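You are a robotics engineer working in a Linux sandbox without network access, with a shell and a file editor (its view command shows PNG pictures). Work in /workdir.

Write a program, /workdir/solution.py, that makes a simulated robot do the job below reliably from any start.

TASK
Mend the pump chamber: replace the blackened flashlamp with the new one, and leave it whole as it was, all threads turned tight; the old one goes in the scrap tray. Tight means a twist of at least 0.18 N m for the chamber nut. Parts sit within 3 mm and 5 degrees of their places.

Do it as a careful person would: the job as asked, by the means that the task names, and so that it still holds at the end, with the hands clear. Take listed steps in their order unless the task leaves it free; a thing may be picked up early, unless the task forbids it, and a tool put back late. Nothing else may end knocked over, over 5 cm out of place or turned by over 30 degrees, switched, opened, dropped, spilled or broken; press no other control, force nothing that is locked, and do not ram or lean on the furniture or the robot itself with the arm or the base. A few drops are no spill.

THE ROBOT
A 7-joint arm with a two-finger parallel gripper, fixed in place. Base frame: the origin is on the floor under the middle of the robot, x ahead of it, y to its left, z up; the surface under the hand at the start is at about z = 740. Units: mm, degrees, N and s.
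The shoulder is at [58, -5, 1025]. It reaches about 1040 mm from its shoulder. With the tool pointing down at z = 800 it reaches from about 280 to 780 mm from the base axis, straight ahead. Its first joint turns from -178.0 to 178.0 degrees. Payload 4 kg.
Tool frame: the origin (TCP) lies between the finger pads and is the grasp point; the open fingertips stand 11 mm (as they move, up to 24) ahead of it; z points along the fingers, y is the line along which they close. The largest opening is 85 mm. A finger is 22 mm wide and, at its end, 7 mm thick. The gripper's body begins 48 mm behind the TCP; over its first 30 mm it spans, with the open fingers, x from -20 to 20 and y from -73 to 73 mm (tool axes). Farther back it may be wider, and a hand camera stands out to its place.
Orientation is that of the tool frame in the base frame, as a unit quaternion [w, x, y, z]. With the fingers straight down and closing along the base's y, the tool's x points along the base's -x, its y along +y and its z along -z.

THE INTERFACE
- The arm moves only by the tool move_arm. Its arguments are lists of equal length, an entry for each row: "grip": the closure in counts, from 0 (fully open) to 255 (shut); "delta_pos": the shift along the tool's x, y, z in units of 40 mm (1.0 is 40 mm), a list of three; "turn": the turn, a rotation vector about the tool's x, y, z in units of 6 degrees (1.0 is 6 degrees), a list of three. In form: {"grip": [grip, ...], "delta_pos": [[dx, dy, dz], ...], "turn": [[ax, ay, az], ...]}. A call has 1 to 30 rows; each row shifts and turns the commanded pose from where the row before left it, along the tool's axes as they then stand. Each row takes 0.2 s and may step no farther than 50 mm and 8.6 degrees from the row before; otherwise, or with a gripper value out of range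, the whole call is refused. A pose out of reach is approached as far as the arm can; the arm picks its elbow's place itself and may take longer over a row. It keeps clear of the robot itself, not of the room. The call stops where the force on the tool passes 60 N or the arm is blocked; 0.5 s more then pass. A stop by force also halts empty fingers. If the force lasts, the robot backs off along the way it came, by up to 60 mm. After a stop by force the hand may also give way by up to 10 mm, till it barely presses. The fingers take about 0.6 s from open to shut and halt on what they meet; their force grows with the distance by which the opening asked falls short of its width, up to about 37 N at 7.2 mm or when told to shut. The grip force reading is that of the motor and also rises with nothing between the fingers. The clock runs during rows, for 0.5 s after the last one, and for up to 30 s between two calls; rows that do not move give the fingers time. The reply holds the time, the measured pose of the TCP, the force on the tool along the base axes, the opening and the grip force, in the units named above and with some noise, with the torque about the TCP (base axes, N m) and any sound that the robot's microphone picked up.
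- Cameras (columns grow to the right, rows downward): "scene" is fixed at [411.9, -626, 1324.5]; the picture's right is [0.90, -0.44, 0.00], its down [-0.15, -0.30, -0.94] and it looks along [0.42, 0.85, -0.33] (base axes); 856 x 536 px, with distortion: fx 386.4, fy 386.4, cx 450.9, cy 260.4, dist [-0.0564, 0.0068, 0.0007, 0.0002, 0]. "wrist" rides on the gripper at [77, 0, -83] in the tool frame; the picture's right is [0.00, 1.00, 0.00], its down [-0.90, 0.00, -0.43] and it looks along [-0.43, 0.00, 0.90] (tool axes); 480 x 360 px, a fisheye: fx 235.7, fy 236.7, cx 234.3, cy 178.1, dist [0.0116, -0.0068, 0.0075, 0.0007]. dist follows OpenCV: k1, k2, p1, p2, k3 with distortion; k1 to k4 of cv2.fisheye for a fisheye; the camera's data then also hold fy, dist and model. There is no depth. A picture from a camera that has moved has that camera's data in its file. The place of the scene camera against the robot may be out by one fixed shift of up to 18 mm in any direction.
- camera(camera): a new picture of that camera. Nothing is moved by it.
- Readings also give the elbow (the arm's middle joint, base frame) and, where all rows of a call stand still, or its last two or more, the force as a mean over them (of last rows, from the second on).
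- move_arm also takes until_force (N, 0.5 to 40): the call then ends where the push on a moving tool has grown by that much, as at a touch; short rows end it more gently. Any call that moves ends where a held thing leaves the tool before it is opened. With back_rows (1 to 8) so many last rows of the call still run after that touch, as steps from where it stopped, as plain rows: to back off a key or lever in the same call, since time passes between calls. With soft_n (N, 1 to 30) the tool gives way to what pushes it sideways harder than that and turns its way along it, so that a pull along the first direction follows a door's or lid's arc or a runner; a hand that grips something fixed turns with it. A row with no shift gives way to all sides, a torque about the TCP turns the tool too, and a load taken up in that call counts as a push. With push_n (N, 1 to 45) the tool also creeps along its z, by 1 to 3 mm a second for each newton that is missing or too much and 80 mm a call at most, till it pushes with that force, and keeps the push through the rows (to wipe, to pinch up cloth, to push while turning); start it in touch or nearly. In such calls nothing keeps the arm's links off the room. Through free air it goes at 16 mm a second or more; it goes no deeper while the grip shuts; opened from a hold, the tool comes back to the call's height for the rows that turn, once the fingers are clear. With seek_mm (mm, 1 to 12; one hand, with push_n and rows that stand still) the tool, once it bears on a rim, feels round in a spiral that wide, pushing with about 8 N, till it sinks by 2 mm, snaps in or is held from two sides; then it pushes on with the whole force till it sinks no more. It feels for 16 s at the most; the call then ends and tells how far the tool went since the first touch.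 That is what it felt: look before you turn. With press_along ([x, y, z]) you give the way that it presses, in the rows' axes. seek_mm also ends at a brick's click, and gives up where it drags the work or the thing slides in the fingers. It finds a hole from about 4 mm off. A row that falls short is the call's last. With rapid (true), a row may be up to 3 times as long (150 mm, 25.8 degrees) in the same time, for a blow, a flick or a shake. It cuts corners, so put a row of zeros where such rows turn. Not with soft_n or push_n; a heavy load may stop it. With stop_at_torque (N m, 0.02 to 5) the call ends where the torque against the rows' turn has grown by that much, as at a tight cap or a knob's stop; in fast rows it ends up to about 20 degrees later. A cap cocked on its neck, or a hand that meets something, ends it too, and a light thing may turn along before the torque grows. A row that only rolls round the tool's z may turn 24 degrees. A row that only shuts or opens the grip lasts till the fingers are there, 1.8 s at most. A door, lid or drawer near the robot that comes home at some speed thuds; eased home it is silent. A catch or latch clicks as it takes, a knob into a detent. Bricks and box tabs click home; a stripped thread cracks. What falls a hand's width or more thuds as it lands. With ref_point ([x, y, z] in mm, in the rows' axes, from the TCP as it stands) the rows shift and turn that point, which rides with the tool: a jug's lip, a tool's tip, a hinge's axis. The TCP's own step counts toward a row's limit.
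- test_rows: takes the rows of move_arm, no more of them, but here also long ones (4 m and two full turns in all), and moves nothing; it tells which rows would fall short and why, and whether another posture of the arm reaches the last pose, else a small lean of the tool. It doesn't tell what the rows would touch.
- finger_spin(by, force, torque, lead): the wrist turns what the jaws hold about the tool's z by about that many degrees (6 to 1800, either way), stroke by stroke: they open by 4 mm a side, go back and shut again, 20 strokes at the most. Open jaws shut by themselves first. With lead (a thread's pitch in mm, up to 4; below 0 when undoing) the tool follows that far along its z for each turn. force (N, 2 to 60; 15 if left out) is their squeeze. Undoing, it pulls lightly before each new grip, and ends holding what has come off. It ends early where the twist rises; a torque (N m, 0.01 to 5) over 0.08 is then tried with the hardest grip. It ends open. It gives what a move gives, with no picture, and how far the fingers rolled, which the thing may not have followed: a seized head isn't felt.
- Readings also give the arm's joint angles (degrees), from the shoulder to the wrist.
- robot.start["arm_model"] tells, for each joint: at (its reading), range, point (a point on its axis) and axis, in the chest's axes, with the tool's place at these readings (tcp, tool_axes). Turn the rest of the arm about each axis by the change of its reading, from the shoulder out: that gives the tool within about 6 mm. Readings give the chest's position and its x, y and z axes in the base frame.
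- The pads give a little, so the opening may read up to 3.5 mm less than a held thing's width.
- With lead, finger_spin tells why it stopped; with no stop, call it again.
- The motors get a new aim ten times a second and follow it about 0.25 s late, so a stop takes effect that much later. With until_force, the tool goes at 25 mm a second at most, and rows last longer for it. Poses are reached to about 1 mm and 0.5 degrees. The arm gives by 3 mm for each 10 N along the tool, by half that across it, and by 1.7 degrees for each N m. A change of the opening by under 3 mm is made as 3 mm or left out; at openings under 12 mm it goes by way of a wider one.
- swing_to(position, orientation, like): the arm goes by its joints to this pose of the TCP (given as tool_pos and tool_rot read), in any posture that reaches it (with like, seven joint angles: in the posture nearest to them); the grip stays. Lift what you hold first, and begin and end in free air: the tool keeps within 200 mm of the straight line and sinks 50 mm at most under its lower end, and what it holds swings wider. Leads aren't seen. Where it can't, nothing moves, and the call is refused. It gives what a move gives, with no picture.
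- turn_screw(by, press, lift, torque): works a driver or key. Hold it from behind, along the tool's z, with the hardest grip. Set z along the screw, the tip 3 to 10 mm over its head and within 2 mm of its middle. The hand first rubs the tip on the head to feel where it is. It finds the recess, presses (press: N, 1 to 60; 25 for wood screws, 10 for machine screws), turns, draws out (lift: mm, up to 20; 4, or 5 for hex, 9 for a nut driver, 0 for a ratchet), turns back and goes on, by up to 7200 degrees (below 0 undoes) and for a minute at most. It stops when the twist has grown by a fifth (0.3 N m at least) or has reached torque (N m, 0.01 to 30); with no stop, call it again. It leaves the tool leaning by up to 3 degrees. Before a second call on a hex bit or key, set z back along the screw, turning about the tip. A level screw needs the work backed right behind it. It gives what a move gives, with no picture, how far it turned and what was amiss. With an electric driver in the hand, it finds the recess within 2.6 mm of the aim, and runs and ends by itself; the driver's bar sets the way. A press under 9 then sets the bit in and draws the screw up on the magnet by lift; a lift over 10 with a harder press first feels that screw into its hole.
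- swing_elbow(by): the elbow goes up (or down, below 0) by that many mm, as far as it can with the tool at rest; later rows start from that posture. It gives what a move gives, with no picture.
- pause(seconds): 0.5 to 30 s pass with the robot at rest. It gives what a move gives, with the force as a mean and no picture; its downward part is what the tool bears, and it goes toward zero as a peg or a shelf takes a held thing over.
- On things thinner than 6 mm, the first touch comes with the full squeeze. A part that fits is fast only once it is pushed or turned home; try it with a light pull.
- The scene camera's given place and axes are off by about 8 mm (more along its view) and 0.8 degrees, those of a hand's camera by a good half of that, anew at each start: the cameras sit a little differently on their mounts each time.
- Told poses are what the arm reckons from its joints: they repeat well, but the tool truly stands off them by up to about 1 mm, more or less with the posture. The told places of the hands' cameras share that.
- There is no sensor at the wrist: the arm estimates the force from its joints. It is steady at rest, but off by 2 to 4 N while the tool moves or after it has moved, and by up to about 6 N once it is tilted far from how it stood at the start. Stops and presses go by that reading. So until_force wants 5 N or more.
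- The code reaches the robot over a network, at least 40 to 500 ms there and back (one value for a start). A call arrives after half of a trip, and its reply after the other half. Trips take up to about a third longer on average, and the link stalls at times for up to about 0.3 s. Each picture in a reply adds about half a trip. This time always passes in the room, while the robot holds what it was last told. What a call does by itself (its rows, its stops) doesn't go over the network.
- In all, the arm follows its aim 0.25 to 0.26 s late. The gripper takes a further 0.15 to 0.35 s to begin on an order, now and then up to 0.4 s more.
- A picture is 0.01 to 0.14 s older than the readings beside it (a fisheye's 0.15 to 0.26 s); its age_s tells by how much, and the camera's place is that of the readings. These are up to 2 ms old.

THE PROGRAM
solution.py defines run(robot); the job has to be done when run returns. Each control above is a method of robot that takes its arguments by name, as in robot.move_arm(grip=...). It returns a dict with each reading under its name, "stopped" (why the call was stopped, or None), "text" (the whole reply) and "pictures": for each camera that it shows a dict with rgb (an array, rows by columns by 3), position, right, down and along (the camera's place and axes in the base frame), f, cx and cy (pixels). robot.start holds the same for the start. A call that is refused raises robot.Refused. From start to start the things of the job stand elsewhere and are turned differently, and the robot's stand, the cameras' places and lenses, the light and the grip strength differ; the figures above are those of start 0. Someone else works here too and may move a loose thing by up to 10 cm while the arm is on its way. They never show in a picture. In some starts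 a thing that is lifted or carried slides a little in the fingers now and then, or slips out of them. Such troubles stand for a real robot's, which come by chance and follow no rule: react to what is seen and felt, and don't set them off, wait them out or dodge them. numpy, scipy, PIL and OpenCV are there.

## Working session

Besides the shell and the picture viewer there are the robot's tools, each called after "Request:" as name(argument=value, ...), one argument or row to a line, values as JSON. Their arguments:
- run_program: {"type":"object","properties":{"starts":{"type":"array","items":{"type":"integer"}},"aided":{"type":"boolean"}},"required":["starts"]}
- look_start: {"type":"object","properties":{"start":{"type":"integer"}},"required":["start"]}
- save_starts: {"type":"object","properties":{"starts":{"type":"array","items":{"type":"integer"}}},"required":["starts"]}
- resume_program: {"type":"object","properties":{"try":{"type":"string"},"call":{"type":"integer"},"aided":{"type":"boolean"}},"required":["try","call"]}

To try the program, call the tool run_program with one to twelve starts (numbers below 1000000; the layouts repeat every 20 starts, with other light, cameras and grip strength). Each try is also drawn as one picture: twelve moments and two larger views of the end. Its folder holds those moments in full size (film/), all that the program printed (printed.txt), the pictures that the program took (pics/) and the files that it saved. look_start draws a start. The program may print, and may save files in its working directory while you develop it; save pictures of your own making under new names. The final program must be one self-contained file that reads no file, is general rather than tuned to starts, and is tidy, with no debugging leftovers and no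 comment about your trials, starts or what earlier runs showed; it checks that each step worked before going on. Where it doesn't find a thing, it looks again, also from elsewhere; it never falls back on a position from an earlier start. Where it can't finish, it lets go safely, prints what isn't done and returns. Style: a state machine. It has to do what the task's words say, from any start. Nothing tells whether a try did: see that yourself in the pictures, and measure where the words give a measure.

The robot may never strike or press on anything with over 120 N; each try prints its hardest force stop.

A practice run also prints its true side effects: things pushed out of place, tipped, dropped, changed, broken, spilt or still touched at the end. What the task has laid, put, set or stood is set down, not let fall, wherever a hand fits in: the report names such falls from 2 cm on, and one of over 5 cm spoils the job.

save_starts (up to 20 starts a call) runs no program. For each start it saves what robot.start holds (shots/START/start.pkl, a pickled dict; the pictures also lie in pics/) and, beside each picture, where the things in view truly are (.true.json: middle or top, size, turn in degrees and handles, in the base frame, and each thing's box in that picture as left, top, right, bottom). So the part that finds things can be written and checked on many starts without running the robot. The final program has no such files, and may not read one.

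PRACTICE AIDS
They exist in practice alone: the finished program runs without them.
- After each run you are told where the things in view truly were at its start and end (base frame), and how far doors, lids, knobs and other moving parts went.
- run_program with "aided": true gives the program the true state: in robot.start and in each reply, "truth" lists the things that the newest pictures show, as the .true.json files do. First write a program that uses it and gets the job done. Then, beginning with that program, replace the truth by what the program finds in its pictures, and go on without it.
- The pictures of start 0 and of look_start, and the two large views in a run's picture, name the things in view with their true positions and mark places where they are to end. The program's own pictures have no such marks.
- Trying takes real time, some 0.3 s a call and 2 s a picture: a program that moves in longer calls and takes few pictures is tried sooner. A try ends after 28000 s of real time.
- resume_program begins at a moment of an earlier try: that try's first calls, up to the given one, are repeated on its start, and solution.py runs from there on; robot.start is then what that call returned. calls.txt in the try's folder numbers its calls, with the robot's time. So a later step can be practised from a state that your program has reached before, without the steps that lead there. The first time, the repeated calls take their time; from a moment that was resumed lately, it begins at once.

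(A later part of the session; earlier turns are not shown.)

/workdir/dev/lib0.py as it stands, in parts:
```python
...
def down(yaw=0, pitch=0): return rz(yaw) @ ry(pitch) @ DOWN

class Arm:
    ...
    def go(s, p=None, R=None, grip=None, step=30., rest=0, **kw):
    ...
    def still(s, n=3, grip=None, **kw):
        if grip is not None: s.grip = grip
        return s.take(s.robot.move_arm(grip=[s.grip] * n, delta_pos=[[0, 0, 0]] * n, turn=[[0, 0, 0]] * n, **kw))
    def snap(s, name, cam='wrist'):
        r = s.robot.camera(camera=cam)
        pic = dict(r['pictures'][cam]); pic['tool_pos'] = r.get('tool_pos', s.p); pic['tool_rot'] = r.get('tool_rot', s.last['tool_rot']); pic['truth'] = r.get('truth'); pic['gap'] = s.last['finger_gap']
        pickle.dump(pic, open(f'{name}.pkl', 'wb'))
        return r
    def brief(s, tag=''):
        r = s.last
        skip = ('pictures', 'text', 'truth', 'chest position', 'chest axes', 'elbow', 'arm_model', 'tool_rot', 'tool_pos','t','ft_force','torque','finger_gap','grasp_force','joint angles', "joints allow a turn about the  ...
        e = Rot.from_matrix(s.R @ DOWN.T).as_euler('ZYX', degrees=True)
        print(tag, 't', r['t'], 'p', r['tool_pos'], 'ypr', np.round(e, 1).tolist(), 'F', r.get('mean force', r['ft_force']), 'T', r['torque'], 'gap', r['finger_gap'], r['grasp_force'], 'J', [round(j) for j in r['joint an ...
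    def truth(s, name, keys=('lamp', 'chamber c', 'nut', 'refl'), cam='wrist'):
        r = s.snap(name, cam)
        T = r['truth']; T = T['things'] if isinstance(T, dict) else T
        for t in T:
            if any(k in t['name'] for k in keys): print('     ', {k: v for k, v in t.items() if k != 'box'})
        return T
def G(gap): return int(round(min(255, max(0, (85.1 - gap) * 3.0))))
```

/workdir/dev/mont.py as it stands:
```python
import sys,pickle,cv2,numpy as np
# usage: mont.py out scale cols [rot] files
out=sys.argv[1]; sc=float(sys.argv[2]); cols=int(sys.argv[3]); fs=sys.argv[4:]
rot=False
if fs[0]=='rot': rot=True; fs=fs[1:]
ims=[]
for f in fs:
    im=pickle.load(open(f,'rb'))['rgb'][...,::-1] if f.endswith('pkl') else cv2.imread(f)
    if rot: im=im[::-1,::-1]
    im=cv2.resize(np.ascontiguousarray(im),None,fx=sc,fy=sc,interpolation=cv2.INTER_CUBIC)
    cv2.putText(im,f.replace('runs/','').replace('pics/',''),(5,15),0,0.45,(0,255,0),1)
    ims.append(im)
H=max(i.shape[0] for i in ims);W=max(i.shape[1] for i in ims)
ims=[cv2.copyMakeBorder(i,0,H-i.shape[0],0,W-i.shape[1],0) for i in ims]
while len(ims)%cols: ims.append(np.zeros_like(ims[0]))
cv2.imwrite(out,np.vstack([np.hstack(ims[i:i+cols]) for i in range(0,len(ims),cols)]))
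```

View /workdir/v/a.png

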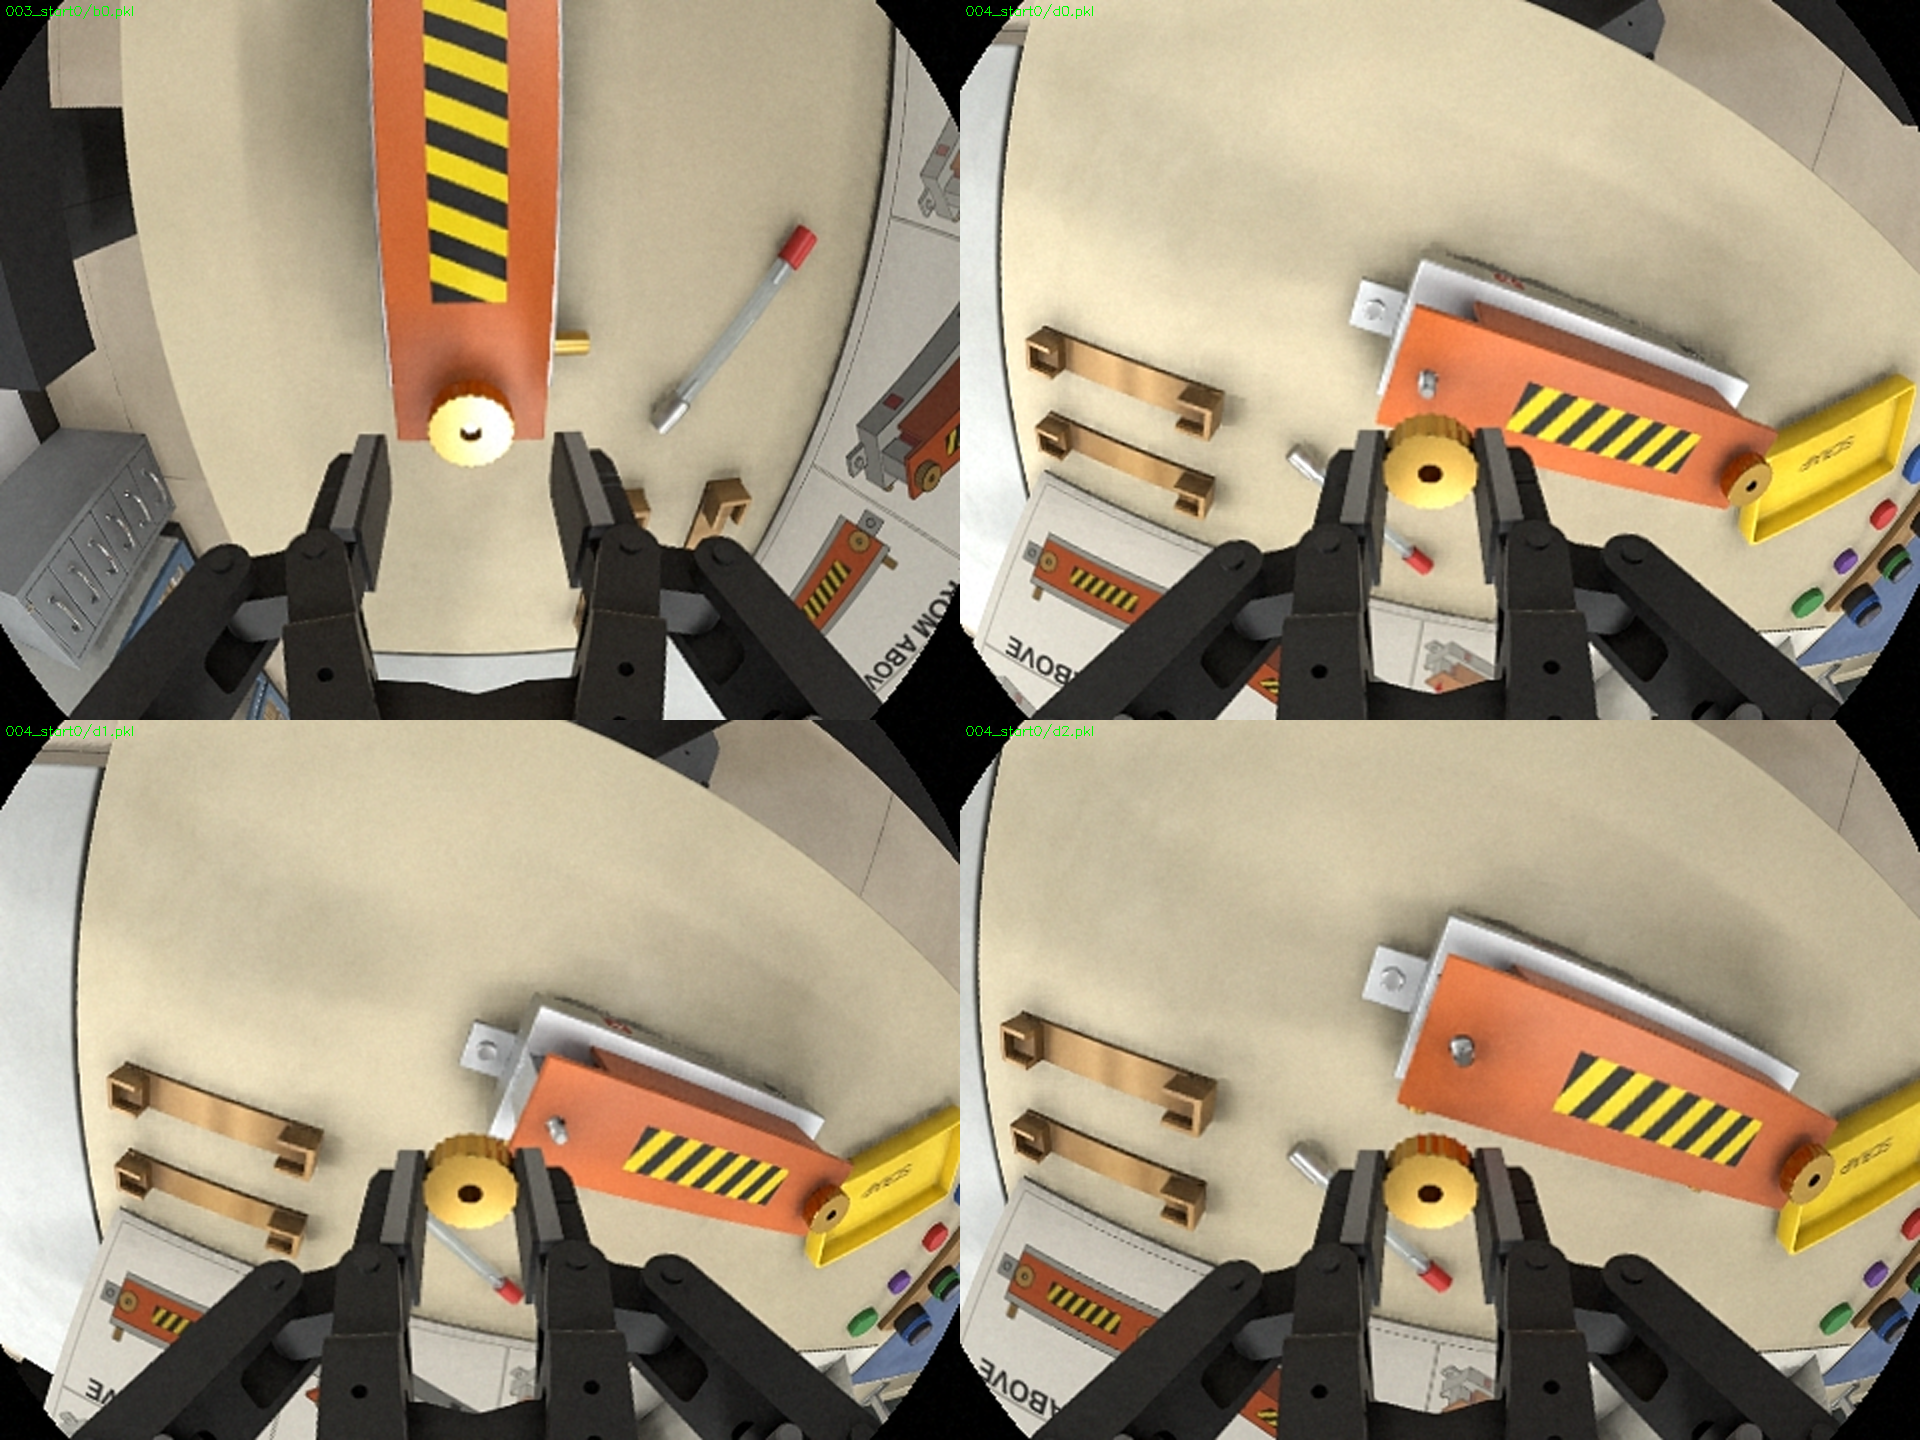

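Request:
resume_program(
  try="004_start0",
  call=31,
  aided=true,
)

```text
start 0: the program ran to its end; ended at 431 s after 86 calls; force stops 0; side effects: pc nut0 is still touched; picture: runs/005_start0/film.png
truly, at the start (base frame, mm): new flashlamp middle [567.0, -98.0, 746.0], turned 57.0 degrees; chamber cover middle [440.0, -20.0, 783.0], turned -90.0 degrees; chamber nut middle [440.0, 61.0, 808.0], turned -90.0 degrees; chamber nut middle [440.0, -101.0, 808.0], turned -90.0 degrees; scrap tray top [435.0, 219.0, 744.0], turned -53.0 degrees; scrap tray middle [435.0, 219.0, 751.0], turned -53.0 degrees; pump chamber leaflet middle [743.0, -136.0, 873.0], turned -92.0 degrees; microscope leaflet middle [751.0, 310.0, 873.0], turned 90.0 degrees; purple lens cap middle [537.0, 392.0, 746.0], turned -90.0 degrees; green lens cap middle [601.0, 392.0, 746.0], turned -90.0 degrees; red lens cap middle [473.0, 392.0, 746.0], turned -90.0 degrees; blue lens cap middle [409.0, 392.0, 746.0], turned -90.0 degrees
truly, at the end (base frame, mm): new flashlamp middle [567.0, -98.0, 746.0], turned 57.0 degrees; chamber cover middle [440.0, -20.0, 783.0], turned -90.0 degrees; chamber nut middle [440.0, 61.0, 844.0], turned 85.0 degrees; chamber nut middle [339.0, -101.0, 747.0], turned -92.0 degrees; scrap tray top [435.0, 219.0, 744.0], turned -53.0 degrees; scrap tray middle [435.0, 219.0, 751.0], turned -53.0 degrees; blue lens cap middle [409.0, 392.0, 746.0], turned -90.0 degrees; red lens cap middle [473.0, 392.0, 746.0], turned -90.0 degrees; pump chamber leaflet middle [743.0, -136.0, 873.0], turned -92.0 degrees; yellow lens cap middle [345.0, 392.0, 746.0], turned -90.0 degrees; purple lens cap middle [537.0, 392.0, 746.0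], turned -90.0 degrees; green lens cap middle [601.0, 392.0, 746.0], turned -90.0 degrees; microscope leaflet middle [751.0, 310.0, 873.0], turned 90.0 degrees
 [1.0, 2.7, 2.6] T [-0.27, 0.23, 0.06] gap 36.4 0.0 J [55, 48, 74, 117, -55, 61, -103] {}
fine t 412.6 p [440.0, 60.9, 834.8] ypr [30.3, 0.1, -0.1] F [-0.4, 0.6, 0.8] T [0.06, 0.01, -0.02] gap 36.4 0.1 J [56, 48, 74, 117, -55, 61, -104] {}
      {'name': 'chamber nut', 'centre': [440.0, 61.0, 814.0], 'size': [26.0, 26.0, 14.0], 'yaw': 144.0, 'tilt': 0, 'foot_top_z': [807.0, 821.0]}
      {'name': 'chamber nut', 'centre': [339.0, -101.0, 747.0], 'size': [26.0, 26.0, 14.0], 'yaw': -92.0, 'tilt': 0, 'foot_top_z': [740.0, 754.0]}
11.601731777191162
shut t 414.3 p [440.0, 60.9, 834.8] ypr [30.3, 0.1, -0.1] F [-0.34, 0.64, 0.84] T [0.04, 0.02, -0.03] gap 25.9 36.8 J [56, 48, 74, 117, -55, 61, -104] {}
rolled t 418.7 p [440.8, 61.2, 836.3] ypr [-29.7, 0.4, 0.0] F [0.1, 3.3, 1.0] T [-0.01, 0.08, -0.12] gap 25.9 36.5 J [-35, 53, -73, 113, 58, 63, 85] {}
      {'name': 'chamber nut', 'centre': [440.0, 61.0, 815.0], 'size': [26.0, 26.0, 14.0], 'yaw': 84.0, 'tilt': 0, 'foot_top_z': [808.0, 822.0]}
      {'name': 'chamber nut', 'centre': [339.0, -101.0, 747.0], 'size': [26.0, 26.0, 14.0], 'yaw': -92.0, 'tilt': 0, 'foot_top_z': [740.0, 754.0]}
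open t 420.0 p [440.3, 60.8, 836.3] ypr [-29.7, 0.4, 0.0] F [1.61, 2.17, 0.57] T [-0.35, 0.29, -0.07] gap 36.0 0.0 J [-35, 53, -73, 114, 58, 63, 85] {}
back t 424.5 p [440.2, 61.3, 835.9] ypr [30.0, 0.3, -0.1] F [0.3, 0.0, 1.2] T [0.03, 0.06, -0.01] gap 36.0 0.0 J [57, 53, 80, 117, -58, 67, -100] {}
fine t 425.6 p [439.8, 60.3, 833.9] ypr [30.0, 0.3, -0.1] F [1.2, 0.7, 2.3] T [-0.11, 0.29, 0.02] gap 36.0 0.2 J [57, 53, 80, 117, -58, 66, -100] {}
      {'name': 'chamber nut', 'centre': [440.0, 61.0, 814.0], 'size': [26.0, 26.0, 14.0], 'yaw': 85.0, 'tilt': 0, 'foot_top_z': [807.0, 821.0]}
      {'name': 'chamber nut', 'centre': [339.0, -101.0, 747.0], 'size': [26.0, 26.0, 14.0], 'yaw': -92.0, 'tilt': 0, 'foot_top_z': [740.0, 754.0]}
11.537655591964722
shut t 427.0 p [439.9, 60.6, 833.9] ypr [30.1, 0.1, 0.3] F [1.05, 1.14, 2.32] T [-0.08, 0.2, -0.08] gap 25.6 36.6 J [57, 52, 80, 117, -59, 66, -100] {}
up t 430.7 p [439.9, 60.8, 864.3] ypr [30.1, -0.1, 0.2] F [1.4, 0.5, -1.0] T [0.01, 0.29, -0.06] gap 25.6 37.3 J [58, 50, 83, 115, -54, 69, -103] {}
      {'name': 'chamber nut', 'centre': [440.0, 61.0, 844.0], 'size': [26.0, 26.0, 14.0], 'yaw': 85.0, 'tilt': 0, 'foot_top_z': [837.0, 851.0]}
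      {'name': 'chamber nut', 'centre': [339.0, -101.0, 747.0], 'size': [26.0, 26.0, 14.0], 'yaw': -92.0, 'tilt': 0, 'foot_top_z': [740.0, 754.0]}
```

```bash
cd /workdir; ls runs; cat runs/$(ls runs | tail -1)/printed.txt | grep -v -e lamp -e cover -e '747.0' -e ^chest -e ^elbow | sed -e "s/'size': [^]]*],//" -e "s/'name': //"
```

```text
002_start0
003_start0
004_start0
005_start0
start t 272.2 p [471.1, -100.3, 851.4] ypr [19.6, 1.1, -0.2] F [1.3, 0.3, 1.0] T [-0.07, 0.13, 0.1] gap 25.9 36.6 J [-53, 51, -69, 105, 54, 65, 164] {}
up t 275.7 p [440.4, -100.7, 870.3] ypr [-89.9, 0.0, -0.2] F [1.4, 0.7, 0.7] T [0.02, 0.3, 0.04] gap 25.9 36.7 J [-47, 33, -46, 110, 30, 50, 75] {}
up t 277.1 p [339.7, -101.2, 869.8] ypr [-89.7, 0.0, 0.0] F [3.7, 0.7, 0.7] T [0.02, 0.61, 0.09] gap 25.9 36.6 J [-59, 23, -50, 127, 27, 41, 81] {}
up t 278.4 p [340.0, -100.4, 779.9] ypr [-90.2, 0.0, 0.2] F [1.0, 1.6, 0.6] T [-0.15, 0.21, 0.03] gap 25.9 36.7 J [-43, 34, -30, 133, 46, 23, 63] {}
fine t 279.2 p [340.4, -101.2, 774.5] ypr [-90.4, 0.0, 0.2] F [0.5, 0.5, 2.9] T [0.09, 0.19, 0.11] gap 25.9 37.0 J [-42, 35, -29, 133, 47, 22, 62] {}
   still t 280.1 p [340.4, -101.4, 775.3] ypr [-90.3, 0.0, 0.2] F [0.58, 0.54, 3.02] T [0.18, 0.22, 0.05] gap 25.9 37.1 J [-42, 34, -29, 133, 47, 22, 62] {}
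fine t 281.0 p [340.4, -101.4, 775.2] ypr [-89.8, -0.0, 0.2] F [1.6, 0.9, 2.4] T [0.07, 0.43, 0.0] gap 25.9 36.8 J [-42, 34, -29, 133, 47, 22, 63] {}
   still t 281.8 p [340.4, -101.3, 775.1] ypr [-89.8, -0.0, 0.2] F [1.65, 0.81, 2.48] T [0.07, 0.44, 0.0] gap 25.9 36.7 J [-42, 34, -29, 133, 47, 22, 63] {}
fine t 282.7 p [339.6, -101.1, 775.1] ypr [-89.8, 0.2, -0.3] F [2.0, 1.3, 1.7] T [-0.1, 0.34, 0.02] gap 25.9 36.8 J [-42, 35, -30, 133, 46, 23, 64] {}
   still t 283.5 p [339.4, -101.3, 775.0] ypr [-89.8, 0.2, -0.3] F [1.99, 1.2, 1.83] T [-0.07, 0.34, 0.02] gap 25.9 36.8 J [-42, 35, -30, 133, 46, 23, 64] {}
fine t 284.4 p [339.7, -100.3, 774.9] ypr [-89.9, -0.0, 0.2] F [1.3, 0.5, 1.3] T [0.03, 0.14, 0.03] gap 25.9 37.0 J [-42, 34, -29, 133, 47, 22, 62] {}
   still t 285.2 p [340.2, -100.7, 774.9] ypr [-89.8, -0.0, 0.2] F [0.73, 1.36, 2.65] T [-0.08, 0.2, -0.05] gap 25.9 36.8 J [-42, 34, -29, 133, 47, 22, 63] {}
fine t 286.1 p [340.1, -100.8, 774.6] ypr [-90.2, -0.3, 0.0] F [0.8, 1.5, 0.4] T [-0.14, 0.18, -0.02] gap 25.9 37.1 J [-41, 34, -29, 133, 47, 22, 62] {}
   still t 286.9 p [339.8, -101.0, 774.5] ypr [-90.2, -0.2, -0.1] F [1.11, 1.43, 0.19] T [-0.16, 0.21, 0.0] gap 25.9 36.6 J [-41, 34, -29, 133, 47, 22, 62] {}
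      {'chamber nut', 'centre': [339.0, -101.0, 752.0],  'yaw': -92.0, 'tilt': 0, 'foot_top_z': [745.0, 759.0]}
touch t 289.1 p [340.1, -101.3, 769.6] ypr [-90.2, -0.2, 0.0] F [3.3, 0.9, 1.8] T [-0.02, 0.44, 0.28] gap 25.9 36.6 J [-40, 35, -28, 133, 48, 21, 61] {'stopped': "stopped in row 6: the force on the tool changed by as much as was asked; the commanded pose now lies on the row's line, as far along as the tool got", 'stopped in row 6': "the force on the tool changed by as much as was asked; the commanded pose now lies on the row's line, as far along as the tool got"}
open t 290.3 p [340.1, -101.3, 769.7] ypr [-90.2, -0.2, 0.0] F [3.09, 0.96, 1.81] T [-0.02, 0.43, 0.28] gap 40.3 0.1 J [-40, 35, -28, 133, 48, 21, 61] {}
up t 292.0 p [340.1, -100.2, 869.6] ypr [-90.1, 0.2, -0.0] F [0.7, 0.6, 0.2] T [-0.17, 0.08, -0.1] gap 40.3 0.1 J [-59, 23, -49, 127, 26, 41, 81] {}
up t 293.4 p [440.8, -100.8, 860.0] ypr [-90.2, 0.2, -0.3] F [-0.7, 0.0, -1.1] T [0.12, 0.0, 0.09] gap 40.3 0.0 J [-45, 34, -43, 111, 30, 48, 75] {}
      {'chamber nut', 'centre': [440.0, 61.0, 808.0],  'yaw': -90.0, 'tilt': 0, 'foot_top_z': [801.0, 815.0]}
up t 296.7 p [438.8, 60.1, 859.9] ypr [-179.7, 0.1, 0.5] F [-0.4, -1.1, 0.0] T [0.22, -0.16, 0.04] gap 40.3 0.0 J [-5, 26, -19, 114, 13, 42, -22] {}
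up t 299.8 p [439.7, 61.5, 860.0] ypr [89.8, -0.3, -0.2] F [0.8, 1.0, 0.7] T [-0.14, 0.22, -0.01] gap 40.3 0.0 J [13, 25, 6, 114, -4, 41, -95] {}
up t 302.0 p [439.8, 60.3, 860.1] ypr [29.9, -0.1, -0.1] F [1.2, 0.5, -0.3] T [0.07, 0.28, -0.12] gap 40.3 0.1 J [25, 26, 21, 115, -14, 42, -145] {}
fine t 303.3 p [440.5, 61.3, 827.8] ypr [30.0, 0.4, -0.0] F [1.3, 0.9, 3.0] T [-0.04, 0.26, 0.14] gap 40.3 0.0 J [24, 30, 20, 116, -16, 37, -143] {}
fine t 304.3 p [439.9, 60.5, 827.8] ypr [30.0, 0.0, 0.4] F [0.9, 1.0, 2.7] T [0.02, 0.24, -0.01] gap 40.3 0.0 J [23, 29, 20, 116, -16, 37, -142] {}
fine t 305.4 p [439.5, 61.2, 828.4] ypr [30.0, -0.3, -0.1] F [1.9, -0.2, 2.5] T [0.04, 0.38, -0.08] gap 40.3 0.1 J [24, 29, 20, 117, -16, 36, -143] {}
fine t 306.4 p [439.5, 61.2, 828.3] ypr [30.0, 0.1, -0.4] F [1.3, 0.0, 2.3] T [0.05, 0.41, -0.06] gap 40.3 0.1 J [24, 29, 20, 116, -16, 37, -144] {}
shut t 307.7 p [440.2, 61.4, 828.3] ypr [30.1, 0.1, -0.4] F [0.42, 0.87, 2.09] T [0.11, 0.28, -0.14] gap 25.6 36.9 J [24, 29, 20, 116, -16, 37, -144] {}
rolled t 312.4 p [440.3, 61.9, 829.4] ypr [-29.7, -0.1, 0.0] F [-0.5, 3.6, 0.1] T [0.07, 0.04, -0.1] gap 25.6 37.3 J [-36, 60, -80, 114, 66, 70, 79] {}
open t 314.5 p [440.3, 61.9, 829.5] ypr [-29.3, -0.2, 0.1] F [0.58, 1.47, 1.47] T [-0.12, 0.16, -0.05] gap 36.4 0.1 J [-36, 60, -80, 114, 66, 70, 79] {}
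back t 319.1 p [440.5, 61.5, 829.4] ypr [30.0, 0.1, -0.2] F [1.9, 0.7, 0.1] T [-0.08, 0.27, -0.06] gap 36.4 0.1 J [56, 51, 77, 117, -58, 63, -101] {}
fine t 320.1 p [440.0, 60.0, 828.2] ypr [30.3, 0.1, -0.2] F [1.7, 1.2, 0.0] T [-0.21, 0.27, 0.02] gap 36.4 0.0 J [56, 51, 76, 117, -58, 63, -101] {}
      {'chamber nut', 'centre': [440.0, 61.0, 809.0],  'yaw': -152.0, 'tilt': 0, 'foot_top_z': [802.0, 816.0]}
16.420735359191895
shut t 321.6 p [439.6, 60.7, 828.3] ypr [30.3, 0.3, -0.1] F [1.74, 1.1, 0.46] T [-0.02, 0.41, -0.02] gap 25.9 37.1 J [56, 51, 76, 117, -58, 63, -101] {}
rolled t 326.1 p [439.9, 62.0, 829.6] ypr [-29.8, -0.1, 0.1] F [2.4, 3.3, 0.2] T [-0.06, 0.22, -0.01] gap 25.9 36.8 J [-34, 53, -72, 114, 59, 61, 84] {}
open t 327.3 p [439.7, 60.5, 829.7] ypr [-30.0, -0.1, -0.3] F [1.8, 1.99, 0.43] T [0.03, 0.23, -0.01] gap 36.4 0.1 J [-34, 53, -71, 114, 59, 62, 84] {}
back t 331.9 p [439.9, 61.0, 829.7] ypr [29.9, 0.0, -0.1] F [0.8, 1.4, 0.3] T [-0.06, 0.24, 0.09] gap 36.4 0.1 J [55, 48, 74, 117, -56, 60, -103] {}
fine t 332.9 p [439.6, 60.8, 829.8] ypr [30.1, 0.0, 0.0] F [0.7, 1.3, 0.5] T [-0.02, 0.21, 0.08] gap 36.4 0.0 J [55, 48, 73, 117, -56, 60, -103] {}
      {'chamber nut', 'centre': [440.0, 61.0, 810.0],  'yaw': 147.0, 'tilt': 0, 'foot_top_z': [803.0, 817.0]}
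12.935065746307373
shut t 334.6 p [439.6, 60.9, 829.8] ypr [30.1, 0.0, 0.0] F [0.63, 1.28, 0.41] T [0.02, 0.22, 0.08] gap 25.9 37.5 J [55, 48, 73, 117, -56, 60, -103] {}
rolled t 339.0 p [440.0, 61.7, 831.0] ypr [-29.7, 0.1, 0.2] F [1.4, 2.5, 0.5] T [0.16, 0.27, -0.04] gap 25.9 36.8 J [-34, 52, -70, 114, 58, 60, 86] {}
open t 340.3 p [439.8, 60.3, 831.2] ypr [-29.7, 0.1, 0.2] F [1.53, 1.67, 0.63] T [0.11, 0.4, -0.01] gap 35.6 0.0 J [-34, 52, -70, 114, 58, 60, 86] {}
back t 344.8 p [439.7, 61.7, 831.3] ypr [30.0, 0.1, 0.1] F [1.8, -0.3, 1.6] T [0.14, 0.32, 0.04] gap 35.6 0.0 J [56, 50, 76, 117, -57, 63, -102] {}
fine t 346.0 p [440.3, 59.8, 830.0] ypr [30.1, 0.2, 0.2] F [2.7, -0.1, 1.8] T [0.04, 0.4, -0.04] gap 35.6 0.0 J [55, 50, 76, 117, -57, 63, -102] {}
      {'chamber nut', 'centre': [440.0, 61.0, 810.0],  'yaw': 88.0, 'tilt': 0, 'foot_top_z': [803.0, 817.0]}
11.692080020904541
shut t 347.5 p [439.5, 60.6, 830.9] ypr [30.1, 0.0, 0.0] F [1.29, 1.16, 1.78] T [0.09, 0.22, -0.05] gap 25.6 37.2 J [56, 50, 76, 117, -57, 62, -102] {}
rolled t 352.0 p [440.0, 62.0, 832.0] ypr [-29.3, 0.0, 0.5] F [-0.5, 6.4, 0.7] T [-0.23, 0.38, -0.08] gap 25.6 37.3 J [-35, 53, -72, 114, 59, 62, 85] {}
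open t 353.7 p [440.1, 62.0, 832.1] ypr [-29.4, 0.1, 0.3] F [-0.52, 0.17, -0.05] T [0.02, 0.04, 0.0] gap 36.4 0.0 J [-35, 53, -72, 114, 59, 62, 85] {}
back t 358.3 p [440.5, 60.4, 831.8] ypr [30.0, -0.1, -0.0] F [0.2, 2.0, 2.5] T [-0.23, 0.11, 0.04] gap 36.4 0.0 J [56, 52, 79, 117, -59, 65, -100] {}
fine t 359.3 p [439.3, 60.4, 830.9] ypr [30.0, -0.0, 0.1] F [0.3, 0.6, 2.7] T [0.04, 0.17, 0.04] gap 36.4 0.0 J [56, 52, 78, 117, -58, 65, -100] {}
      {'chamber nut', 'centre': [440.0, 61.0, 811.0],  'yaw': 27.0, 'tilt': 0, 'foot_top_z': [804.0, 818.0]}
12.007508277893066
shut t 361.0 p [439.2, 60.6, 830.9] ypr [30.0, -0.1, 0.2] F [0.01, 1.4, 2.62] T [-0.09, 0.15, 0.02] gap 25.9 36.2 J [56, 52, 78, 117, -58, 65, -100] {}
rolled t 365.5 p [439.9, 62.2, 832.3] ypr [-29.5, 0.2, 0.2] F [0.7, 4.5, 0.1] T [0.0, 0.47, -0.16] gap 25.9 36.8 J [-35, 53, -73, 114, 59, 62, 85] {}
open t 367.4 p [440.0, 62.0, 832.4] ypr [-29.2, 0.2, 0.2] F [2.17, 0.65, 0.27] T [0.02, 0.55, -0.07] gap 36.4 0.2 J [-35, 53, -73, 114, 59, 62, 85] {}
back t 372.0 p [439.8, 61.3, 832.6] ypr [30.3, -0.1, -0.1] F [2.1, 1.6, 0.2] T [-0.02, 0.33, 0.09] gap 36.4 0.1 J [56, 51, 77, 117, -58, 64, -101] {}
fine t 373.1 p [439.8, 60.7, 831.7] ypr [29.8, 0.2, 0.4] F [2.3, 1.7, 1.8] T [-0.17, 0.47, -0.02] gap 36.4 0.2 J [56, 51, 77, 117, -57, 64, -102] {}
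      {'chamber nut', 'centre': [440.0, 61.0, 812.0],  'yaw': -32.0, 'tilt': 0, 'foot_top_z': [805.0, 819.0]}
10.83938217163086
shut t 374.6 p [439.6, 61.0, 831.8] ypr [29.8, 0.2, 0.4] F [2.32, 1.96, 1.9] T [-0.18, 0.51, 0.0] gap 25.6 37.1 J [56, 51, 77, 117, -57, 64, -102] {}
rolled t 379.0 p [440.2, 62.0, 833.1] ypr [-29.9, 0.2, 0.2] F [-0.7, 7.0, 0.8] T [-0.21, 0.05, 0.16] gap 25.6 37.0 J [-36, 56, -76, 114, 61, 65, 82] {}
open t 381.1 p [440.4, 61.9, 833.2] ypr [-29.5, 0.1, 0.2] F [-0.82, 3.07, 0.14] T [-0.13, 0.24, 0.11] gap 35.6 0.0 J [-36, 56, -76, 114, 61, 65, 83] {}
back t 385.8 p [439.9, 60.5, 833.2] ypr [29.9, 0.1, 0.1] F [1.2, 2.1, 3.1] T [-0.21, 0.28, -0.03] gap 35.6 0.1 J [55, 48, 74, 117, -55, 61, -104] {}
fine t 386.8 p [440.3, 60.8, 833.5] ypr [30.1, 0.1, 0.3] F [0.5, 0.5, 2.3] T [0.07, 0.1, -0.06] gap 35.6 0.0 J [55, 48, 74, 117, -55, 61, -104] {}
      {'chamber nut', 'centre': [440.0, 61.0, 813.0],  'yaw': -91.0, 'tilt': 0, 'foot_top_z': [806.0, 820.0]}
12.092078685760498
shut t 388.5 p [440.1, 61.0, 833.5] ypr [30.1, 0.1, 0.3] F [0.6, 0.47, 2.27] T [0.19, 0.18, -0.12] gap 25.6 36.5 J [55, 48, 74, 117, -55, 61, -104] {}
rolled t 393.0 p [440.4, 61.7, 834.8] ypr [-29.9, 0.1, 0.2] F [2.4, 4.5, 1.9] T [-0.25, 0.3, -0.1] gap 25.6 37.0 J [-36, 56, -76, 114, 61, 66, 82] {}
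open t 394.2 p [440.1, 60.5, 834.4] ypr [-30.1, -0.1, 0.0] F [1.97, 2.49, 1.12] T [-0.28, 0.49, -0.05] gap 36.4 0.0 J [-36, 55, -76, 114, 61, 66, 82] {}
back t 398.6 p [440.1, 61.6, 834.4] ypr [29.7, 0.2, -0.2] F [2.1, 1.3, 1.4] T [-0.14, 0.22, -0.03] gap 36.4 0.0 J [57, 52, 79, 117, -58, 66, -101] {}
fine t 399.7 p [439.4, 60.4, 834.2] ypr [30.4, -0.1, 0.1] F [1.7, 1.8, 1.8] T [-0.13, 0.42, 0.04] gap 36.4 0.0 J [56, 52, 79, 117, -58, 65, -100] {}
      {'chamber nut', 'centre': [440.0, 61.0, 814.0],  'yaw': -152.0, 'tilt': 0, 'foot_top_z': [807.0, 821.0]}
12.077441215515137
shut t 401.0 p [439.2, 60.7, 834.2] ypr [30.4, -0.2, 0.2] F [1.47, 2.31, 1.46] T [-0.19, 0.35, 0.06] gap 25.9 36.8 J [56, 52, 79, 117, -58, 65, -100] {}
rolled t 405.4 p [439.9, 61.8, 835.6] ypr [-29.5, 0.3, 0.5] F [-1.3, 4.1, 0.6] T [-0.09, 0.26, -0.09] gap 25.9 36.9 J [-36, 55, -75, 114, 60, 65, 84] {}
      {'chamber nut', 'centre': [440.0, 61.0, 815.0],  'yaw': 148.0, 'tilt': 0, 'foot_top_z': [808.0, 822.0]}
open t 406.9 p [439.8, 60.0, 835.2] ypr [-29.5, 0.2, 0.2] F [0.16, 2.39, 0.15] T [0.04, 0.2, 0.01] gap 36.4 0.0 J [-36, 55, -75, 114, 60, 65, 84] {}
back t 411.5 p [439.9, 60.2, 834.7] ypr [30.2, -0.3, 0.2] F [1.0, 2.7, 2.6] T [-0.27, 0.23, 0.06] gap 36.4 0.0 J [55, 48, 74, 117, -55, 61, -103] {}
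fine t 412.6 p [440.0, 60.9, 834.8] ypr [30.3, 0.1, -0.1] F [-0.4, 0.6, 0.8] T [0.06, 0.01, -0.02] gap 36.4 0.1 J [56, 48, 74, 117, -55, 61, -104] {}
      {'chamber nut', 'centre': [440.0, 61.0, 814.0],  'yaw': 144.0, 'tilt': 0, 'foot_top_z': [807.0, 821.0]}
11.601731777191162
shut t 414.3 p [440.0, 60.9, 834.8] ypr [30.3, 0.1, -0.1] F [-0.34, 0.64, 0.84] T [0.04, 0.02, -0.03] gap 25.9 36.8 J [56, 48, 74, 117, -55, 61, -104] {}
rolled t 418.7 p [440.8, 61.2, 836.3] ypr [-29.7, 0.4, 0.0] F [0.1, 3.3, 1.0] T [-0.01, 0.08, -0.12] gap 25.9 36.5 J [-35, 53, -73, 113, 58, 63, 85] {}
      {'chamber nut', 'centre': [440.0, 61.0, 815.0],  'yaw': 84.0, 'tilt': 0, 'foot_top_z': [808.0, 822.0]}
open t 420.0 p [440.3, 60.8, 836.3] ypr [-29.7, 0.4, 0.0] F [1.61, 2.17, 0.57] T [-0.35, 0.29, -0.07] gap 36.0 0.0 J [-35, 53, -73, 114, 58, 63, 85] {}
back t 424.5 p [440.2, 61.3, 835.9] ypr [30.0, 0.3, -0.1] F [0.3, 0.0, 1.2] T [0.03, 0.06, -0.01] gap 36.0 0.0 J [57, 53, 80, 117, -58, 67, -100] {}
fine t 425.6 p [439.8, 60.3, 833.9] ypr [30.0, 0.3, -0.1] F [1.2, 0.7, 2.3] T [-0.11, 0.29, 0.02] gap 36.0 0.2 J [57, 53, 80, 117, -58, 66, -100] {}
      {'chamber nut', 'centre': [440.0, 61.0, 814.0],  'yaw': 85.0, 'tilt': 0, 'foot_top_z': [807.0, 821.0]}
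11.537655591964722
shut t 427.0 p [439.9, 60.6, 833.9] ypr [30.1, 0.1, 0.3] F [1.05, 1.14, 2.32] T [-0.08, 0.2, -0.08] gap 25.6 36.6 J [57, 52, 80, 117, -59, 66, -100] {}
up t 430.7 p [439.9, 60.8, 864.3] ypr [30.1, -0.1, 0.2] F [1.4, 0.5, -1.0] T [0.01, 0.29, -0.06] gap 25.6 37.3 J [58, 50, 83, 115, -54, 69, -103] {}
      {'chamber nut', 'centre': [440.0, 61.0, 844.0],  'yaw': 85.0, 'tilt': 0, 'foot_top_z': [837.0, 851.0]}
```

```bash
cd /workdir; python3 - <<'EOF'
s=open('dev/lib0.py').read()
s=s.replace("""print('     ', {k: v for k, v in t.items() if k != 'box'})""","""print('     ', *[v for k, v in t.items() if k != 'box'])""")
s=s.replace("""{k: v for k, v in r.items() if k not in skip and v is not None})""","""{k: str(v)[:70] for k, v in r.items() if k not in skip and v is not None and not k.startswith('stopped in')})""")
s=s.replace("""    def brief(""","""    def fine(s, p, R, tol=0.35, n=8):
        for i in range(n):
            s.go(p, R, rest=1)
            if np.linalg.norm((s.p-p)[:2])<tol: break
    def brief(""")
open('dev/lib0.py','w').write(s)
EOF
cat > dev/e5.py <<'EOF'
def run(robot):
    a = Arm(robot, 255)
    Y=down(90)
    a.go([340,-150,870], Y); a.go([340,-150,775], Y)
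    a.go([340,-150,755], Y, step=1.5, until_force=6); a.brief('touch')
    a.still(1,grip=G(40)); a.go([340,-150,870], Y)
    a.go([440,-20,870], Y, grip=G(70)); a.truth('h0',('chamber c',))
    a.fine([440,-20,808], Y); a.brief('at cover')
    a.still(1,grip=255); a.brief('shut'); a.truth('h1',('chamber c',))
    a.go(a.p+[0,0,45],step=2,until_force=15); a.brief('up'); a.truth('h2',('chamber c','refl'))
    a.go([440,-20,880], Y); a.go([340,-20,880], Y); a.truth('h3',('',))
    a.go([340,-20,790], Y); a.go([340,-20,770], Y, step=1.5, until_force=6); a.brief('touch')
    a.still(1,grip=G(70)); a.go([340,-20,880], Y);  a.truth('h4',('chamber c',))
    a.go([440,-20,850], Y, grip=0);  a.truth('h5',('refl','black'))
    a.go([440,30,850], Y, grip=0);  a.snap('h6')
    a.go([500,-20,850], down(0)); a.snap('h7')
    a.go([440,-20,840], down(0,-20)); a.snap('h8')
    a.go([440,-20,850], Y)
EOF
cat dev/lib0.py dev/e5.py > solution.py; tail -2 runs/005_start0/calls.txt
```

```text
116 430.7 s move_arm
117 430.8 s camera
```

Request:
resume_program(
  try="005_start0",
  call=116,
  aided=true,
)

```text
start 0: the program ran to its end; ended at 474 s after 32 calls; force stops 0; side effects: none; picture: runs/006_start0/film.png
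truly, at the start (base frame, mm): new flashlamp middle [567.0, -98.0, 746.0], turned 57.0 degrees; chamber cover middle [440.0, -20.0, 783.0], turned -90.0 degrees; chamber nut middle [440.0, 61.0, 808.0], turned -90.0 degrees; chamber nut middle [440.0, -101.0, 808.0], turned -90.0 degrees; scrap tray top [435.0, 219.0, 744.0], turned -53.0 degrees; scrap tray middle [435.0, 219.0, 751.0], turned -53.0 degrees; pump chamber leaflet middle [743.0, -136.0, 873.0], turned -92.0 degrees; microscope leaflet middle [751.0, 310.0, 873.0], turned 90.0 degrees; purple lens cap middle [537.0, 392.0, 746.0], turned -90.0 degrees; green lens cap middle [601.0, 392.0, 746.0], turned -90.0 degrees; red lens cap middle [473.0, 392.0, 746.0], turned -90.0 degrees; blue lens cap middle [409.0, 392.0, 746.0], turned -90.0 degrees
truly, at the end (base frame, mm): new flashlamp middle [567.0, -98.0, 746.0], turned 57.0 degrees; ceramic reflector middle [440.0, -20.0, 779.0], turned -90.0 degrees; chamber cover middle [340.0, -20.0, 757.0], turned -90.0 degrees; chamber nut middle [340.0, -149.0, 747.0], turned 145.0 degrees; chamber nut middle [339.0, -101.0, 747.0], turned -92.0 degrees; blackened flashlamp middle [440.0, -20.0, 780.0], turned -90.0 degrees; scrap tray top [435.0, 219.0, 744.0], turned -53.0 degrees; scrap tray middle [435.0, 219.0, 751.0], turned -53.0 degrees; pump chamber leaflet middle [743.0, -136.0, 873.0], turned -92.0 degrees; yellow lens cap middle [345.0, 392.0, 746.0], turned -90.0 degrees; purple lens cap middle [537.0, 392.0, 746.0], turned -90.0 degrees
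touch t 436.6 p [340.2, -149.4, 767.2] ypr [89.8, 0.1, -0.2] F [0.7, 0.5, 3.8] T [0.03, 0.35, 0.14] gap 25.6 36.8 J [7, 41, 50, 132, -62, 35, 2] {'stopped': 'stopped in row 8: the force on the tool changed by as much as was aske'}
      chamber cover [440.0, -20.0, 783.0] [188.0, 50.0, 35.0] -90.0 0 [766.0, 801.0]
at cover t 446.0 p [439.9, -19.8, 807.8] ypr [90.4, -0.1, -0.4] F [0.3, 1.1, 1.7] T [-0.16, -0.05, 0.0] gap 70.4 0.1 J [36, 43, 59, 119, -52, 48, -35] {}
shut t 447.9 p [439.8, -19.6, 808.0] ypr [90.4, -0.2, -0.4] F [0.43, 1.09, 1.74] T [-0.14, -0.01, 0.0] gap 50.0 36.7 J [36, 43, 59, 120, -52, 48, -35] {}
      chamber cover [439.0, -20.0, 784.0] [188.0, 50.0, 35.0] -90.0 0 [766.0, 801.0]
up t 453.4 p [439.7, -19.5, 853.9] ypr [90.4, -0.2, -0.4] F [1.7, 0.8, -3.5] T [-0.04, 0.25, -0.18] gap 50.0 36.7 J [41, 38, 65, 117, -45, 54, -41] {}
      chamber cover [440.0, -20.0, 830.0] [188.0, 50.0, 35.0] -90.0 0 [812.0, 847.0]
      new flashlamp [567.0, -98.0, 746.0] [122.0, 12.0, 12.0] 57.0 0 [740.0, 752.0]
      ceramic reflector [440.0, -20.0, 779.0] [81.0, 36.0, 30.0] -90.0 0 [764.0, 794.0]
      chamber cover [340.0, -20.0, 855.0] [188.0, 50.0, 35.0] -91.0 1 [837.0, 873.0]
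      chamber nut [340.0, -149.0, 747.0] [26.0, 26.0, 14.0] 145.0 0 [740.0, 754.0]
      chamber nut [339.0, -101.0, 747.0] [26.0, 26.0, 14.0] -92.0 0 [740.0, 754.0]
      blackened flashlamp [440.0, -20.0, 780.0] [122.0, 12.0, 12.0] -90.0 0 [774.0, 786.0]
      scrap tray [435.0, 219.0, 751.0] [165.0, 90.0, 22.0] -53.0 0 [740.0, 762.0]
      pump chamber leaflet [743.0, -136.0, 873.0] [420.0, 193.0, 265.0] -92.0 0 [740.0, 1005.0]
      yellow lens cap [345.0, 392.0, 746.0] [36.0, 36.0, 12.0] -90.0 0 [740.0, 752.0]
touch t 459.8 p [340.0, -19.9, 782.5] ypr [90.2, -0.1, 0.2] F [0.1, 0.4, 0.6] T [0.23, 0.04, -0.01] gap 50.0 36.6 J [34, 38, 54, 138, -61, 34, -20] {'stopped': 'stopped in row 8: the force on the tool changed by as much as was aske'}
      chamber cover [340.0, -20.0, 757.0] [188.0, 50.0, 35.0] -90.0 0 [740.0, 775.0]
      ceramic reflector [440.0, -20.0, 779.0] [81.0, 36.0, 30.0] -90.0 0 [764.0, 794.0]
      blackened flashlamp [440.0, -20.0, 780.0] [122.0, 12.0, 12.0] -90.0 0 [774.0, 786.0]
```

```bash
cd /workdir; R=runs/$(ls runs | tail -1); python3 dev/mont.py v/a.png 2 2 $R/h5.pkl $R/h6.pkl $R/h7.pkl $R/h8.pkl;  python3 dev/mont.py v/b.png 1.3 3 $R/h0.pkl $R/h1.pkl $R/h2.pkl $R/h3.pkl $R/h4.pkl; tail -2 $R/calls.txt
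```

```text
147 470.8 s camera
148 474.0 s move_arm
```

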